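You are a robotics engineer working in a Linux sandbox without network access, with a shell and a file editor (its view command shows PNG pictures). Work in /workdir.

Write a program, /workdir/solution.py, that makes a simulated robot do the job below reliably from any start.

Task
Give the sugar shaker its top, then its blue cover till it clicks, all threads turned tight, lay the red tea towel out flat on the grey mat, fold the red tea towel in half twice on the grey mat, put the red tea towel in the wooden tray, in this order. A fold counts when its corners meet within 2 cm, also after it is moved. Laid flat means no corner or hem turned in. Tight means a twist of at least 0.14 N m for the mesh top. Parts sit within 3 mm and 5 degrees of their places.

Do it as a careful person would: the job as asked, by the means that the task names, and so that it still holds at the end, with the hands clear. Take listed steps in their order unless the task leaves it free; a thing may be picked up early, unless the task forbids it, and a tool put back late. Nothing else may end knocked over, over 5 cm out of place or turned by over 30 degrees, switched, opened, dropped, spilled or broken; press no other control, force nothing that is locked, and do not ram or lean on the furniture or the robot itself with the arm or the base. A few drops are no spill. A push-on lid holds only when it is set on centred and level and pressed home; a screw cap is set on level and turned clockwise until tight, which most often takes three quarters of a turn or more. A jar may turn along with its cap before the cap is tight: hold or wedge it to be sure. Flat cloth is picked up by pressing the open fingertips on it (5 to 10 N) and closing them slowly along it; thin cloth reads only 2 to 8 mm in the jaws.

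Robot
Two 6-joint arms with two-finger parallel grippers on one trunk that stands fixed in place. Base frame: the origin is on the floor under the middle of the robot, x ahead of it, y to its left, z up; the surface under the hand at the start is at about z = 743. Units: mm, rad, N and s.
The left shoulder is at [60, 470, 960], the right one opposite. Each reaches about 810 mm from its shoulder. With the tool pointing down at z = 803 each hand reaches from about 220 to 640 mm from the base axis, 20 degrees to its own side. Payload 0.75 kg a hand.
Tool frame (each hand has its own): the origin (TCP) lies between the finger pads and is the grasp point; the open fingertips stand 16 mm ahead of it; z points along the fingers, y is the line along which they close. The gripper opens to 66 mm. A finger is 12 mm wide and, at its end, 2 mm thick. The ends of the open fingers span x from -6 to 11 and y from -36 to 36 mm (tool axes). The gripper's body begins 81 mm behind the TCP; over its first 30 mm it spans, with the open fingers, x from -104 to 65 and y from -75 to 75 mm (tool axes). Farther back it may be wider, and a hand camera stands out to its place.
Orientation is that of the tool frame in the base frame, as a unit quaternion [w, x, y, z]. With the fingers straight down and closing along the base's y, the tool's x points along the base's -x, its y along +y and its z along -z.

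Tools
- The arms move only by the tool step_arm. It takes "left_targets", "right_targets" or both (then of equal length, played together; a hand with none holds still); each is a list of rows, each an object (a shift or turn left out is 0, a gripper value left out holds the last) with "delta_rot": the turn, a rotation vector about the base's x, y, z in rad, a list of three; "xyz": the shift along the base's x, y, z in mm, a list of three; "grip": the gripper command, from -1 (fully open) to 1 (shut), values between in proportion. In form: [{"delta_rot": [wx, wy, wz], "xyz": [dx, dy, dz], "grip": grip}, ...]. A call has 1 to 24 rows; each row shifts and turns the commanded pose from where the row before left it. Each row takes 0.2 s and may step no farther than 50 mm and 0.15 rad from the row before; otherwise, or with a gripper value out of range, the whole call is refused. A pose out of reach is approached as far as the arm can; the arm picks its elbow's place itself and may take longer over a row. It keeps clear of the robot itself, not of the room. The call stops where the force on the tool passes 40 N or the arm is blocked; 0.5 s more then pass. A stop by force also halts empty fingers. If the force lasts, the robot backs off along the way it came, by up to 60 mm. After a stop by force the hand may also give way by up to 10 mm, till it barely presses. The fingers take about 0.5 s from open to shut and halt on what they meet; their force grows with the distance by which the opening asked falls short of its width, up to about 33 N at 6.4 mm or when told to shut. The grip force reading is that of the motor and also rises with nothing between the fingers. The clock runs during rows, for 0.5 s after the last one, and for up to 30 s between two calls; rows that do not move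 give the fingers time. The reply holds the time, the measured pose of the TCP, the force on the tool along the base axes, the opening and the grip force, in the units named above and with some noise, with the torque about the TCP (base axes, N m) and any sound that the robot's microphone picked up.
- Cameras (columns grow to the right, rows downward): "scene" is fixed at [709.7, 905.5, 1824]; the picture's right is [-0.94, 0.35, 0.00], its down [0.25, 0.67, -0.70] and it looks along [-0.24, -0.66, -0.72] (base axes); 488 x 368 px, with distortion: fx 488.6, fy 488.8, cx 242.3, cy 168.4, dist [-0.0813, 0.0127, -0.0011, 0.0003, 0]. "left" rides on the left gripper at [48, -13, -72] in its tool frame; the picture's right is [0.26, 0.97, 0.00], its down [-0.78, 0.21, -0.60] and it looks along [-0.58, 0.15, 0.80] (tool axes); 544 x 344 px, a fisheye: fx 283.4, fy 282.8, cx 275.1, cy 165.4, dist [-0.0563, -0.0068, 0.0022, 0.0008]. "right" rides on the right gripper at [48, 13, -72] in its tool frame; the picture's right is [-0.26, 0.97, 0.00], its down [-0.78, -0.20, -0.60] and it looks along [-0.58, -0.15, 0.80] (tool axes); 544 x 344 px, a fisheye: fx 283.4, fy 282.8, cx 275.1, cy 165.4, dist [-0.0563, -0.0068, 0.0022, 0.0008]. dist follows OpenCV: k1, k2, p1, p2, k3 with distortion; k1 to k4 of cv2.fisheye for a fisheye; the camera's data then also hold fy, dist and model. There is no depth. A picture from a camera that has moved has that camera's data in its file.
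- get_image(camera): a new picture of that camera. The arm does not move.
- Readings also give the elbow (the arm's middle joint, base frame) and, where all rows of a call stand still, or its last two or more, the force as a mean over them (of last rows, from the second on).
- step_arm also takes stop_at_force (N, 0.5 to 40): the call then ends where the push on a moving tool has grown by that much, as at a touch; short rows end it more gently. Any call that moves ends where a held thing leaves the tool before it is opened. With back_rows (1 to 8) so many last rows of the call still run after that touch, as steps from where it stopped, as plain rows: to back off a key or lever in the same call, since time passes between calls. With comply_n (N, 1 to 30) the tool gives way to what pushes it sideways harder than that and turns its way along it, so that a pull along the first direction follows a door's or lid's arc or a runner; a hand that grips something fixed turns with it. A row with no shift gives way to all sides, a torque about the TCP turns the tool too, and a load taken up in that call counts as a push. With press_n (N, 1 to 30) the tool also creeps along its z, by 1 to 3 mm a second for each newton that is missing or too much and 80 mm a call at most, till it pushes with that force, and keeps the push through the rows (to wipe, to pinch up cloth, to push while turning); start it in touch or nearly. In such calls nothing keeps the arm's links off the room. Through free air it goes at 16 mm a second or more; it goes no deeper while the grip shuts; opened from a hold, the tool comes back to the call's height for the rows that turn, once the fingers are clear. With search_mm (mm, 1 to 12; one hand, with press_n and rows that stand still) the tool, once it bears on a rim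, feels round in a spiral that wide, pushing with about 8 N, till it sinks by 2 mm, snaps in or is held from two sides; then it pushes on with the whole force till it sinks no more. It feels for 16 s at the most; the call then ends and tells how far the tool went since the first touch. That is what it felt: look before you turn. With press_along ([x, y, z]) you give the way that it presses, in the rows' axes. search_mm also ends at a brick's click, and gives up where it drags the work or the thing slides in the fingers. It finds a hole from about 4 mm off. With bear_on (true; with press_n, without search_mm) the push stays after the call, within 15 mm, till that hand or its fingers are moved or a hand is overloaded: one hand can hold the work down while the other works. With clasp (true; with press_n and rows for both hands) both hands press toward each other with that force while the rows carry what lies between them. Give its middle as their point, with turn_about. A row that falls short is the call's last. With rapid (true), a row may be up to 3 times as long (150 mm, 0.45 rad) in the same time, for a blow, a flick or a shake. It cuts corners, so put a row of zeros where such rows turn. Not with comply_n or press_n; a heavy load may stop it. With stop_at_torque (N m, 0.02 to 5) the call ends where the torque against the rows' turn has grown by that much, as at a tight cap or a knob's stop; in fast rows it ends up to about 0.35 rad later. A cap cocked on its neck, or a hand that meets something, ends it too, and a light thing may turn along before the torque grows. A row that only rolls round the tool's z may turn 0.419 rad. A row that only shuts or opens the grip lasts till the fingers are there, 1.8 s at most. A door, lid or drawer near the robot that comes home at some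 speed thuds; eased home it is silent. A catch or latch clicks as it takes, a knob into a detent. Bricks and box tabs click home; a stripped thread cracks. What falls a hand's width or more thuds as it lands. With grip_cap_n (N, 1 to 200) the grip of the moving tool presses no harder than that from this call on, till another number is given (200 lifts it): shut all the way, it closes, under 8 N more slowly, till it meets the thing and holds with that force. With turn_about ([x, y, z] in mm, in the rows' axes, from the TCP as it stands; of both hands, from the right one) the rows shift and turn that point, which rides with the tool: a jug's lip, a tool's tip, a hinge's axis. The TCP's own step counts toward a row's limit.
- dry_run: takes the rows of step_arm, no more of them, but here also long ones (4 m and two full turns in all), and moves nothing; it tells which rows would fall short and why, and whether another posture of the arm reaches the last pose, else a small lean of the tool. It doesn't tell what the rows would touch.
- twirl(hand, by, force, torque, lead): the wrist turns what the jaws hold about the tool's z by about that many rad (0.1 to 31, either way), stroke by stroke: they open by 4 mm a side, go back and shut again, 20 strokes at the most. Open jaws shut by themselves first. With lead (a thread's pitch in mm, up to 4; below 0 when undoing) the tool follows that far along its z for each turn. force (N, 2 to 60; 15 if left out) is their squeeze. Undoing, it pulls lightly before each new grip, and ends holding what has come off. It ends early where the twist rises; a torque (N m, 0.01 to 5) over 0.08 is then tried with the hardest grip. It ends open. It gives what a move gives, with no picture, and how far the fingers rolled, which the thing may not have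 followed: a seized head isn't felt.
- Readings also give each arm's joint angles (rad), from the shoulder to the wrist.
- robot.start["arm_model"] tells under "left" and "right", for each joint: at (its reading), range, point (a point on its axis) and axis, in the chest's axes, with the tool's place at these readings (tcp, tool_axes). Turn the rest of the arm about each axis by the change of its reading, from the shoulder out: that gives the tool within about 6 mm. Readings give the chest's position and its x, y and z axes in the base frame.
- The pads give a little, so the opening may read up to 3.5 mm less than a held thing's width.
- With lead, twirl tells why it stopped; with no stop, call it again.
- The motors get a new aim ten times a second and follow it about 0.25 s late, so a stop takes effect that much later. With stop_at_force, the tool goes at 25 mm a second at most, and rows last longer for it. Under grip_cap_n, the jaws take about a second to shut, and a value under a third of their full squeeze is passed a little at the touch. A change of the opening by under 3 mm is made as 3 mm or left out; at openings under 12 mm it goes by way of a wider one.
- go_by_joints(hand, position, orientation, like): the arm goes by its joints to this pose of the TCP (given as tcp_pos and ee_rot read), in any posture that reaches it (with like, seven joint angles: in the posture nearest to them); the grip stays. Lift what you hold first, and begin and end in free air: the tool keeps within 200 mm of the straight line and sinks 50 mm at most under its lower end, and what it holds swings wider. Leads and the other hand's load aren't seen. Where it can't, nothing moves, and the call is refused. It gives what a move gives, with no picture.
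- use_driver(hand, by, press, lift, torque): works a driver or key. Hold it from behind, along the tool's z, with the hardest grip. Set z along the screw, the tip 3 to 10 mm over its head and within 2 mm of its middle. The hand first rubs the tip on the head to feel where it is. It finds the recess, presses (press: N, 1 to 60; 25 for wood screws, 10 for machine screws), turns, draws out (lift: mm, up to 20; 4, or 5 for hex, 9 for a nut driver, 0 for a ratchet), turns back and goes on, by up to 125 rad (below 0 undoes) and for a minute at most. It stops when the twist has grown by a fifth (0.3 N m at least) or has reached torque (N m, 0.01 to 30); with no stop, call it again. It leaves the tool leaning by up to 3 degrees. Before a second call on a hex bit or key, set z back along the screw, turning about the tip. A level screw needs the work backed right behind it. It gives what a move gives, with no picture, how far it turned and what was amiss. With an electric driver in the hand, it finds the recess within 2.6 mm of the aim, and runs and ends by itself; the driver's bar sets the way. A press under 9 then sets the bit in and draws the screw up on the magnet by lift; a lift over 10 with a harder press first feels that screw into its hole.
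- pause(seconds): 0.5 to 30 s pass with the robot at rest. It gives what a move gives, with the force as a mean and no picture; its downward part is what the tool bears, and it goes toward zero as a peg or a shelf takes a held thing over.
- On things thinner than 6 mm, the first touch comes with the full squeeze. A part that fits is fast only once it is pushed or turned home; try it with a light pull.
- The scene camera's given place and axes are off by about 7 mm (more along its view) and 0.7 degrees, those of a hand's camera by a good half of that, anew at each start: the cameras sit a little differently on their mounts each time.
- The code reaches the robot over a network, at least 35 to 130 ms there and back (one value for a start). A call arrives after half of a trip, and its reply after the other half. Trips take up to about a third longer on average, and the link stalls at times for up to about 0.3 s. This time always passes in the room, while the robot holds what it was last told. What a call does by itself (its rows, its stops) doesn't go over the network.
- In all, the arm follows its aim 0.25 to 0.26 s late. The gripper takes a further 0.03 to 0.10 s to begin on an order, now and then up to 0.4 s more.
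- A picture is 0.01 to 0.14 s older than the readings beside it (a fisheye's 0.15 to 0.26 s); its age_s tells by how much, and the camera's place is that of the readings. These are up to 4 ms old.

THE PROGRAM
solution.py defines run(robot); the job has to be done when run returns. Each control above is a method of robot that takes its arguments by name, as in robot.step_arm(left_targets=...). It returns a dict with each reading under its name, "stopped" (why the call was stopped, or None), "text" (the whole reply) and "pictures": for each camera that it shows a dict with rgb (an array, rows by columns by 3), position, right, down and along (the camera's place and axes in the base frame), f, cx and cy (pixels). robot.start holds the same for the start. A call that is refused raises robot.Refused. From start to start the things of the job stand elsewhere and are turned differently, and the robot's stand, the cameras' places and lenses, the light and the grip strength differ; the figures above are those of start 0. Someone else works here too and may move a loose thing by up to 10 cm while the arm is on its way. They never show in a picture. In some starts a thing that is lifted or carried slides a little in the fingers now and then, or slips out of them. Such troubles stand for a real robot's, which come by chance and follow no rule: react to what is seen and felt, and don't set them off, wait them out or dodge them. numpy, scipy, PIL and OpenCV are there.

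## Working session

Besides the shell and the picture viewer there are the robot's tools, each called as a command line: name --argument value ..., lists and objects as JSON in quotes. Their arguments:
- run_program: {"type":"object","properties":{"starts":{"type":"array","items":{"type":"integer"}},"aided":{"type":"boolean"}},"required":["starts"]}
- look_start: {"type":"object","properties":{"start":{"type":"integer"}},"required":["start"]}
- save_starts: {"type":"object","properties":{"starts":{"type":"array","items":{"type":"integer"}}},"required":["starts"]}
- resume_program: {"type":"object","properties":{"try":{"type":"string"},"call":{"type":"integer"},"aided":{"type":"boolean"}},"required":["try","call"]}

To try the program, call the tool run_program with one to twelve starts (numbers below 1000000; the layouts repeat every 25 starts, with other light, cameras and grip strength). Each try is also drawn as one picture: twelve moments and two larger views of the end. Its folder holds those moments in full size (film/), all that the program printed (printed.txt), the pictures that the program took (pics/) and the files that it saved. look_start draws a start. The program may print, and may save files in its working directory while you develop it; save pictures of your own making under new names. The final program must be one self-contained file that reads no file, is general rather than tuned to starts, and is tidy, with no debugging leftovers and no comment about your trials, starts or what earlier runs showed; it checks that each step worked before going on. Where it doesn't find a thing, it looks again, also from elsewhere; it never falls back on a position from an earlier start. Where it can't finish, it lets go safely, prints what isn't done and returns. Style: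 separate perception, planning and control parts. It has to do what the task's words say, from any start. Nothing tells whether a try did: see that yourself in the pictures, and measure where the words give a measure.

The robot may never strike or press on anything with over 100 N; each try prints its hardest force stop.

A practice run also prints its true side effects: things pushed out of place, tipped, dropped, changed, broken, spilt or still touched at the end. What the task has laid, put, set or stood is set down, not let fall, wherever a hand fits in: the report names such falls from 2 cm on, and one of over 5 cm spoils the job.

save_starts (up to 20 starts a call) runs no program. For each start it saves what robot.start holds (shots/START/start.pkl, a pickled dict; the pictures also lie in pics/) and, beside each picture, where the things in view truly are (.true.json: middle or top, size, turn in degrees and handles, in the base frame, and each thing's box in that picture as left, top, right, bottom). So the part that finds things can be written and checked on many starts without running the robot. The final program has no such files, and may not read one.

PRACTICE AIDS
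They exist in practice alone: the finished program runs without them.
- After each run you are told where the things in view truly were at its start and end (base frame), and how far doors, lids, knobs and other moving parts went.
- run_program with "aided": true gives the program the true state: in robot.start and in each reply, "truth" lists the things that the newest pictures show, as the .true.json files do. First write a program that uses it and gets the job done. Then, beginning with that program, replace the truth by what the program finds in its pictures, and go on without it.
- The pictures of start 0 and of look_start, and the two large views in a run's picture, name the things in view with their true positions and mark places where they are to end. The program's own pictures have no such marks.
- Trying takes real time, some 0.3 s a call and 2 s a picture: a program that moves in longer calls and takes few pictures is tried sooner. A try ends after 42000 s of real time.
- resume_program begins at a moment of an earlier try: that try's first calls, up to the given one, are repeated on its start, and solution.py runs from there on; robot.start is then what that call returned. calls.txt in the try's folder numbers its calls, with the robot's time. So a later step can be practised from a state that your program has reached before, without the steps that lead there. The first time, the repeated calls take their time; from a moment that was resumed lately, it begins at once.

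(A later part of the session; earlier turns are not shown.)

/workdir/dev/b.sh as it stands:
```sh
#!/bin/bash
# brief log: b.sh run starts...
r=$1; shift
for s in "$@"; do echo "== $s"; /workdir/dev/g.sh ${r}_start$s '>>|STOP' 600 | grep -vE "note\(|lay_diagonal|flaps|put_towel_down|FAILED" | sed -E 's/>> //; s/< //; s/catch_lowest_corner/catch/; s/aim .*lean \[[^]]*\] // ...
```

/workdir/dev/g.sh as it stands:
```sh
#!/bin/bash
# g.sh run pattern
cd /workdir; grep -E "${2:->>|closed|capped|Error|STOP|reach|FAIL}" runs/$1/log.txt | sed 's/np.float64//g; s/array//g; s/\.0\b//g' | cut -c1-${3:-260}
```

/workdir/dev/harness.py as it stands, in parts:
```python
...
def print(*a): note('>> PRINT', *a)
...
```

run_program --starts '[100,101,103,104,106,107,108,110,111,113,114,123]' --aided true

```text
start 100: the program ran to its end; ended at 1003 s after 642 calls; force stops 0; side effects: none; picture: runs/060_start100/film.png
truly, at the start (base frame, mm): shaker can middle [610.0, -385.0, 781.0], turned -101.0 degrees; mesh top middle [704.0, -457.0, 750.0], turned -82.0 degrees; blue cover middle [725.0, 241.0, 746.0], turned -55.0 degrees; red tea towel middle [428.0, 341.0, 762.0], its own corners [[390.0, 315.0, 742.0], [424.0, 227.0, 741.0], [496.0, 242.0, 770.0], [512.0, 443.0, 741.0]], 26% lying open; grey mat top [443.0, -60.0, 743.0], turned -90.0 degrees; linen tray top [399.0, -454.0, 745.0], turned -86.0 degrees; wooden tray middle [399.0, -454.0, 752.0], turned -86.0 degrees
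truly, at the end (base frame, mm): shaker can middle [610.0, -384.0, 781.0], turned -164.0 degrees; mesh top middle [610.0, -384.0, 822.0], turned -59.0 degrees; blue cover middle [610.0, -384.0, 831.0], turned -93.0 degrees; red tea towel middle [417.0, -33.0, 744.0], its own corners [[551.0, -243.0, 744.0], [267.0, -237.0, 746.0], [285.0, 174.0, 744.0], [562.0, 172.0, 744.0]], 99% lying open; grey mat top [443.0, -60.0, 743.0], turned -90.0 degrees; linen tray top [399.0, -454.0, 745.0], turned -86.0 degrees; wooden tray middle [399.0, -454.0, 752.0], turned -86.0 degrees
EXC KeyboardInterrupt('time')

start 101: the program ran to its end; ended at 615 s after 420 calls; force stops 0; side effects: none; picture: runs/060_start101/film.png
truly, at the start (base frame, mm): shaker can middle [684.0, -273.0, 781.0], turned -67.0 degrees; mesh top middle [651.0, -395.0, 750.0], turned -125.0 degrees; blue cover middle [712.0, 243.0, 746.0], turned -71.0 degrees; red tea towel middle [428.0, 441.0, 762.0], its own corners [[390.0, 416.0, 742.0], [424.0, 328.0, 741.0], [496.0, 342.0, 770.0], [512.0, 543.0, 741.0]], 26% lying open; grey mat top [443.0, 40.0, 743.0], turned -90.0 degrees; linen tray top [411.0, -356.0, 745.0], turned -89.0 degrees; tea towel middle [68.0, 1048.0, 913.0], its own corners [[-46.0, 881.0, 911.0], [-41.0, 883.0, 913.0], [-43.0, 890.0, 914.0], [-42.0, 894.0, 916.0]], 26% lying open; wooden tray middle [411.0, -356.0, 752.0], turned -89.0 degrees
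truly, at the end (base frame, mm): shaker can middle [686.0, -274.0, 781.0], turned -114.0 degrees; mesh top middle [686.0, -274.0, 822.0], turned 41.0 degrees; blue cover middle [686.0, -274.0, 831.0], turned -102.0 degrees; red tea towel middle [423.0, -351.0, 749.0], its own corners [[332.0, -271.0, 752.0], [331.0, -270.0, 751.0], [335.0, -277.0, 748.0], [336.0, -278.0, 746.0]], 26% lying open; grey mat top [443.0, 40.0, 743.0], turned -90.0 degrees; linen tray top [417.0, -359.0, 745.0], turned -89.0 degrees; wooden tray middle [417.0, -359.0, 752.0], turned -89.0 degrees

start 103: the program ran to its end; ended at 691 s after 425 calls; force stops 0; side effects: none; picture: runs/060_start103/film.png
truly, at the start (base frame, mm): shaker can middle [628.0, -389.0, 781.0], turned -90.0 degrees; mesh top middle [660.0, -480.0, 750.0], turned -121.0 degrees; blue cover middle [703.0, 241.0, 746.0], turned -70.0 degrees; red tea towel middle [428.0, 341.0, 762.0], its own corners [[390.0, 315.0, 742.0], [424.0, 227.0, 741.0], [496.0, 242.0, 770.0], [512.0, 443.0, 741.0]], 26% lying open; grey mat top [443.0, -60.0, 743.0], turned -90.0 degrees; linen tray top [422.0, -446.0, 745.0], turned -89.0 degrees; wooden tray middle [422.0, -446.0, 752.0], turned -89.0 degrees; tea towel middle [68.0, 948.0, 913.0], its own corners [[-46.0, 781.0, 911.0], [-41.0, 783.0, 913.0], [-42.0, 790.0, 914.0], [-42.0, 794.0, 916.0]], 26% lying open
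truly, at the end (base frame, mm): shaker can middle [527.0, -181.0, 770.0], turned -129.0 degrees; mesh top middle [559.0, -207.0, 771.0], turned 49.0 degrees; blue cover middle [566.0, -213.0, 771.0], turned -129.0 degrees; red tea towel middle [428.0, 341.0, 762.0], its own corners [[390.0, 315.0, 742.0], [424.0, 227.0, 741.0], [496.0, 242.0, 770.0], [512.0, 443.0, 741.0]], 26% lying open; grey mat top [443.0, -60.0, 743.0], turned -90.0 degrees; linen tray top [422.0, -446.0, 745.0], turned -89.0 degrees; wooden tray middle [422.0, -446.0, 752.0], turned -89.0 degrees

start 104: the program ran to its end; ended at 1000 s after 639 calls; force stops 0; side effects: none; picture: runs/060_start104/film.png
truly, at the start (base frame, mm): shaker can middle [657.0, -384.0, 781.0], turned -100.0 degrees; mesh top middle [618.0, -460.0, 750.0], turned -96.0 degrees; blue cover middle [580.0, 264.0, 746.0], turned -94.0 degrees; red tea towel middle [428.0, 341.0, 762.0], its own corners [[390.0, 315.0, 742.0], [424.0, 227.0, 741.0], [496.0, 242.0, 770.0], [512.0, 443.0, 741.0]], 26% lying open; grey mat top [443.0, -60.0, 743.0], turned -90.0 degrees; linen tray top [414.0, -473.0, 745.0], turned -92.0 degrees; wooden tray middle [414.0, -473.0, 752.0], turned -92.0 degrees; tea towel middle [68.0, 948.0, 913.0], its own corners [[-46.0, 781.0, 911.0], [-41.0, 783.0, 913.0], [-42.0, 790.0, 914.0], [-42.0, 794.0, 916.0]], 26% lying open
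truly, at the end (base frame, mm): shaker can middle [659.0, -387.0, 781.0], turned -110.0 degrees; mesh top middle [659.0, -387.0, 822.0], turned -81.0 degrees; blue cover middle [659.0, -387.0, 831.0], turned -174.0 degrees; red tea towel middle [432.0, -26.0, 744.0], its own corners [[293.0, -229.0, 750.0], [578.0, -236.0, 744.0], [569.0, 177.0, 749.0], [291.0, 178.0, 753.0]], 99% lying open; grey mat top [443.0, -60.0, 743.0], turned -90.0 degrees; linen tray top [414.0, -473.0, 745.0], turned -92.0 degrees; wooden tray middle [414.0, -473.0, 752.0], turned -92.0 degrees
EXC KeyboardInterrupt('time')

start 106: the program ran to its end; ended at 731 s after 461 calls; force stops 0; side effects: none; picture: runs/060_start106/film.png
truly, at the start (base frame, mm): shaker can middle [650.0, -357.0, 781.0], turned -68.0 degrees; mesh top middle [637.0, -458.0, 750.0], turned -71.0 degrees; blue cover middle [563.0, 267.0, 746.0], turned -122.0 degrees; red tea towel middle [428.0, 341.0, 762.0], its own corners [[390.0, 316.0, 742.0], [424.0, 228.0, 741.0], [496.0, 242.0, 770.0], [512.0, 443.0, 741.0]], 26% lying open; grey mat top [443.0, -60.0, 743.0], turned -90.0 degrees; linen tray top [409.0, -456.0, 745.0], turned -93.0 degrees; wooden tray middle [409.0, -456.0, 752.0], turned -93.0 degrees
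truly, at the end (base frame, mm): shaker can middle [650.0, -356.0, 781.0], turned -76.0 degrees; mesh top middle [650.0, -356.0, 822.0], turned 95.0 degrees; blue cover middle [650.0, -356.0, 831.0], turned 163.0 degrees; red tea towel middle [401.0, -469.0, 749.0], its own corners [[300.0, -409.0, 746.0], [300.0, -408.0, 750.0], [292.0, -415.0, 748.0], [297.0, -416.0, 755.0]], 27% lying open; linen tray top [410.0, -456.0, 745.0], turned -93.0 degrees; wooden tray middle [410.0, -456.0, 752.0], turned -93.0 degrees

start 107: the program ran to its end; ended at 558 s after 357 calls; force stops 0; side effects: none; picture: runs/060_start107/film.png
truly, at the start (base frame, mm): shaker can middle [717.0, -346.0, 781.0], turned -123.0 degrees; mesh top middle [654.0, -431.0, 750.0], turned -84.0 degrees; blue cover middle [570.0, 300.0, 746.0], turned -76.0 degrees; red tea towel middle [428.0, 341.0, 762.0], its own corners [[390.0, 316.0, 742.0], [424.0, 228.0, 741.0], [496.0, 242.0, 770.0], [512.0, 443.0, 741.0]], 26% lying open; grey mat top [443.0, -60.0, 743.0], turned -90.0 degrees; linen tray top [402.0, -469.0, 745.0], turned -86.0 degrees; wooden tray middle [402.0, -469.0, 752.0], turned -86.0 degrees
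truly, at the end (base frame, mm): shaker can middle [717.0, -345.0, 781.0], turned -148.0 degrees; mesh top middle [717.0, -345.0, 822.0], turned 65.0 degrees; blue cover middle [717.0, -345.0, 831.0], turned -154.0 degrees; red tea towel middle [408.0, -488.0, 751.0], its own corners [[325.0, -417.0, 753.0], [312.0, -417.0, 750.0], [315.0, -419.0, 747.0], [314.0, -420.0, 746.0]], 25% lying open; linen tray top [402.0, -469.0, 745.0], turned -86.0 degrees; wooden tray middle [402.0, -469.0, 752.0], turned -86.0 degrees

start 108: the program ran to its end; ended at 585 s after 367 calls; force stops 0; side effects: none; picture: runs/060_start108/film.png
truly, at the start (base frame, mm): shaker can middle [701.0, -293.0, 781.0], turned -64.0 degrees; mesh top middle [611.0, -383.0, 750.0], turned -90.0 degrees; blue cover middle [599.0, 270.0, 746.0], turned -71.0 degrees; red tea towel middle [428.0, 341.0, 762.0], its own corners [[390.0, 316.0, 742.0], [424.0, 228.0, 741.0], [496.0, 242.0, 770.0], [512.0, 443.0, 741.0]], 26% lying open; grey mat top [443.0, -60.0, 743.0], turned -90.0 degrees; linen tray top [403.0, -449.0, 745.0], turned -90.0 degrees
truly, at the end (base frame, mm): shaker can middle [704.0, -291.0, 781.0], turned -85.0 degrees; mesh top middle [704.0, -291.0, 822.0], turned 61.0 degrees; blue cover middle [704.0, -291.0, 831.0], turned -144.0 degrees; red tea towel middle [400.0, -453.0, 749.0], its own corners [[303.0, -388.0, 752.0], [300.0, -389.0, 748.0], [300.0, -394.0, 748.0], [300.0, -394.0, 746.0]], 25% lying open; grey mat top [443.0, -60.0, 743.0], turned -90.0 degrees; linen tray top [406.0, -450.0, 745.0], turned -90.0 degrees; wooden tray middle [406.0, -450.0, 752.0], turned -90.0 degrees

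start 110: the program ran to its end; ended at 1002 s after 658 calls; force stops 0; side effects: none; picture: runs/060_start110/film.png
truly, at the start (base frame, mm): shaker can middle [690.0, -367.0, 781.0], turned -113.0 degrees; mesh top middle [706.0, -465.0, 750.0], turned -90.0 degrees; blue cover middle [607.0, 295.0, 746.0], turned -61.0 degrees; red tea towel middle [428.0, 341.0, 762.0], its own corners [[390.0, 316.0, 742.0], [424.0, 228.0, 741.0], [496.0, 242.0, 770.0], [512.0, 443.0, 741.0]], 26% lying open; grey mat top [443.0, -60.0, 743.0], turned -90.0 degrees; linen tray top [409.0, -473.0, 745.0], turned -100.0 degrees; tea towel middle [68.0, 948.0, 913.0], its own corners [[-46.0, 781.0, 911.0], [-41.0, 783.0, 913.0], [-42.0, 790.0, 914.0], [-42.0, 794.0, 916.0]], 26% lying open; wooden tray middle [409.0, -473.0, 752.0], turned -100.0 degrees
truly, at the end (base frame, mm): shaker can middle [689.0, -369.0, 781.0], turned -126.0 degrees; mesh top middle [689.0, -369.0, 822.0], turned -98.0 degrees; blue cover middle [689.0, -369.0, 831.0], turned -140.0 degrees; red tea towel middle [469.0, -43.0, 747.0], its own corners [[309.0, -220.0, 744.0], [523.0, -247.0, 754.0], [531.0, 155.0, 744.0], [433.0, -13.0, 744.0]], 69% lying open; grey mat top [443.0, -60.0, 743.0], turned -90.0 degrees; linen tray top [409.0, -473.0, 745.0], turned -100.0 degrees; wooden tray middle [409.0, -473.0, 752.0], turned -100.0 degrees
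EXC KeyboardInterrupt('time')

start 111: the program ran to its end; ended at 573 s after 379 calls; force stops 0; side effects: none; picture: runs/060_start111/film.png
truly, at the start (base frame, mm): shaker can middle [625.0, -351.0, 781.0], turned -95.0 degrees; mesh top middle [605.0, -514.0, 750.0], turned -123.0 degrees; blue cover middle [568.0, 251.0, 746.0], turned -97.0 degrees; red tea towel middle [428.0, 341.0, 762.0], its own corners [[390.0, 315.0, 742.0], [424.0, 227.0, 741.0], [496.0, 242.0, 770.0], [512.0, 443.0, 741.0]], 26% lying open; grey mat top [443.0, -60.0, 743.0], turned -90.0 degrees; linen tray top [408.0, -452.0, 745.0], turned -91.0 degrees; wooden tray middle [408.0, -452.0, 752.0], turned -91.0 degrees
truly, at the end (base frame, mm): shaker can middle [617.0, -354.0, 781.0], turned -129.0 degrees; mesh top middle [617.0, -354.0, 822.0], turned -38.0 degrees; blue cover middle [617.0, -354.0, 831.0], turned -173.0 degrees; red tea towel middle [411.0, -466.0, 750.0], its own corners [[306.0, -416.0, 749.0], [302.0, -416.0, 752.0], [306.0, -415.0, 746.0], [305.0, -414.0, 748.0]], 25% lying open; grey mat top [443.0, -60.0, 743.0], turned -90.0 degrees; linen tray top [415.0, -455.0, 745.0], turned -90.0 degrees; wooden tray middle [415.0, -455.0, 752.0], turned -90.0 degrees

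start 113: the program ran to its end; ended at 1000 s after 666 calls; force stops 0; side effects: red towel is still touched; picture: runs/060_start113/film.png
truly, at the start (base frame, mm): shaker can middle [654.0, -432.0, 781.0], turned -89.0 degrees; mesh top middle [772.0, -417.0, 750.0], turned -102.0 degrees; blue cover middle [660.0, 257.0, 746.0], turned -61.0 degrees; red tea towel middle [478.0, 291.0, 762.0], its own corners [[440.0, 265.0, 742.0], [474.0, 177.0, 741.0], [546.0, 192.0, 770.0], [562.0, 393.0, 741.0]], 26% lying open; grey mat top [493.0, -110.0, 743.0], turned -90.0 degrees; linen tray top [463.0, -532.0, 745.0], turned -91.0 degrees; tea towel middle [118.0, 898.0, 913.0], its own corners [[4.0, 731.0, 911.0], [9.0, 733.0, 913.0], [8.0, 740.0, 914.0], [8.0, 744.0, 916.0]], 26% lying open; wooden tray middle [463.0, -532.0, 752.0], turned -91.0 degrees
truly, at the end (base frame, mm): shaker can middle [650.0, -432.0, 781.0], turned -140.0 degrees; mesh top middle [650.0, -432.0, 822.0], turned -83.0 degrees; blue cover middle [650.0, -432.0, 831.0], turned -101.0 degrees; red tea towel middle [397.0, 13.0, 1054.0], its own corners [[467.0, 10.0, 926.0], [336.0, -10.0, 819.0], [401.0, 47.0, 1042.0], [403.0, -9.0, 1305.0]], 16% lying open; grey mat top [493.0, -110.0, 743.0], turned -90.0 degrees; linen tray top [466.0, -535.0, 745.0], turned -91.0 degrees; wooden tray middle [466.0, -535.0, 752.0], turned -91.0 degrees
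EXC KeyboardInterrupt('time')

start 114: the program ran to its end; ended at 626 s after 406 calls; force stops 0; side effects: none; picture: runs/060_start114/film.png
truly, at the start (base frame, mm): shaker can middle [638.0, -397.0, 781.0], turned -61.0 degrees; mesh top middle [623.0, -489.0, 750.0], turned -87.0 degrees; blue cover middle [679.0, 137.0, 746.0], turned -98.0 degrees; red tea towel middle [428.0, 341.0, 762.0], its own corners [[390.0, 315.0, 742.0], [424.0, 227.0, 741.0], [496.0, 242.0, 770.0], [512.0, 443.0, 741.0]], 26% lying open; grey mat top [443.0, -60.0, 743.0], turned -90.0 degrees; linen tray top [405.0, -459.0, 745.0], turned -96.0 degrees; tea towel middle [68.0, 948.0, 913.0], its own corners [[-46.0, 781.0, 911.0], [-41.0, 783.0, 913.0], [-42.0, 790.0, 914.0], [-42.0, 794.0, 916.0]], 26% lying open; wooden tray middle [405.0, -459.0, 752.0], turned -96.0 degrees
truly, at the end (base frame, mm): shaker can middle [458.0, -105.0, 770.0], turned -123.0 degrees; mesh top middle [490.0, -131.0, 771.0], turned 52.0 degrees; blue cover middle [497.0, -137.0, 771.0], turned -129.0 degrees; red tea towel middle [428.0, 341.0, 762.0], its own corners [[390.0, 315.0, 742.0], [424.0, 227.0, 741.0], [496.0, 242.0, 770.0], [512.0, 443.0, 741.0]], 26% lying open; grey mat top [443.0, -60.0, 743.0], turned -90.0 degrees; linen tray top [405.0, -459.0, 745.0], turned -96.0 degrees; wooden tray middle [405.0, -459.0, 752.0], turned -96.0 degrees

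start 123: the program ran to its end; ended at 614 s after 407 calls; force stops 0; side effects: none; picture: runs/060_start123/film.png
truly, at the start (base frame, mm): shaker can middle [667.0, -305.0, 781.0], turned -79.0 degrees; mesh top middle [659.0, -408.0, 750.0], turned -77.0 degrees; blue cover middle [691.0, 242.0, 746.0], turned -72.0 degrees; red tea towel middle [428.0, 441.0, 762.0], its own corners [[390.0, 415.0, 742.0], [424.0, 327.0, 741.0], [496.0, 342.0, 770.0], [512.0, 543.0, 741.0]], 26% lying open; grey mat top [443.0, 40.0, 743.0], turned -90.0 degrees; linen tray top [419.0, -369.0, 745.0], turned -87.0 degrees; tea towel middle [68.0, 1048.0, 913.0], its own corners [[-46.0, 881.0, 911.0], [-41.0, 883.0, 913.0], [-42.0, 890.0, 914.0], [-42.0, 894.0, 916.0]], 26% lying open
truly, at the end (base frame, mm): shaker can middle [666.0, -305.0, 781.0], turned -97.0 degrees; mesh top middle [666.0, -305.0, 822.0], turned 84.0 degrees; blue cover middle [666.0, -305.0, 832.0], turned -144.0 degrees; red tea towel middle [422.0, -367.0, 749.0], its own corners [[326.0, -297.0, 751.0], [324.0, -297.0, 749.0], [324.0, -304.0, 748.0], [324.0, -302.0, 746.0]], 27% lying open; grey mat top [443.0, 40.0, 743.0], turned -90.0 degrees; linen tray top [423.0, -371.0, 745.0], turned -87.0 degrees; wooden tray middle [423.0, -371.0, 752.0], turned -87.0 degrees
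```

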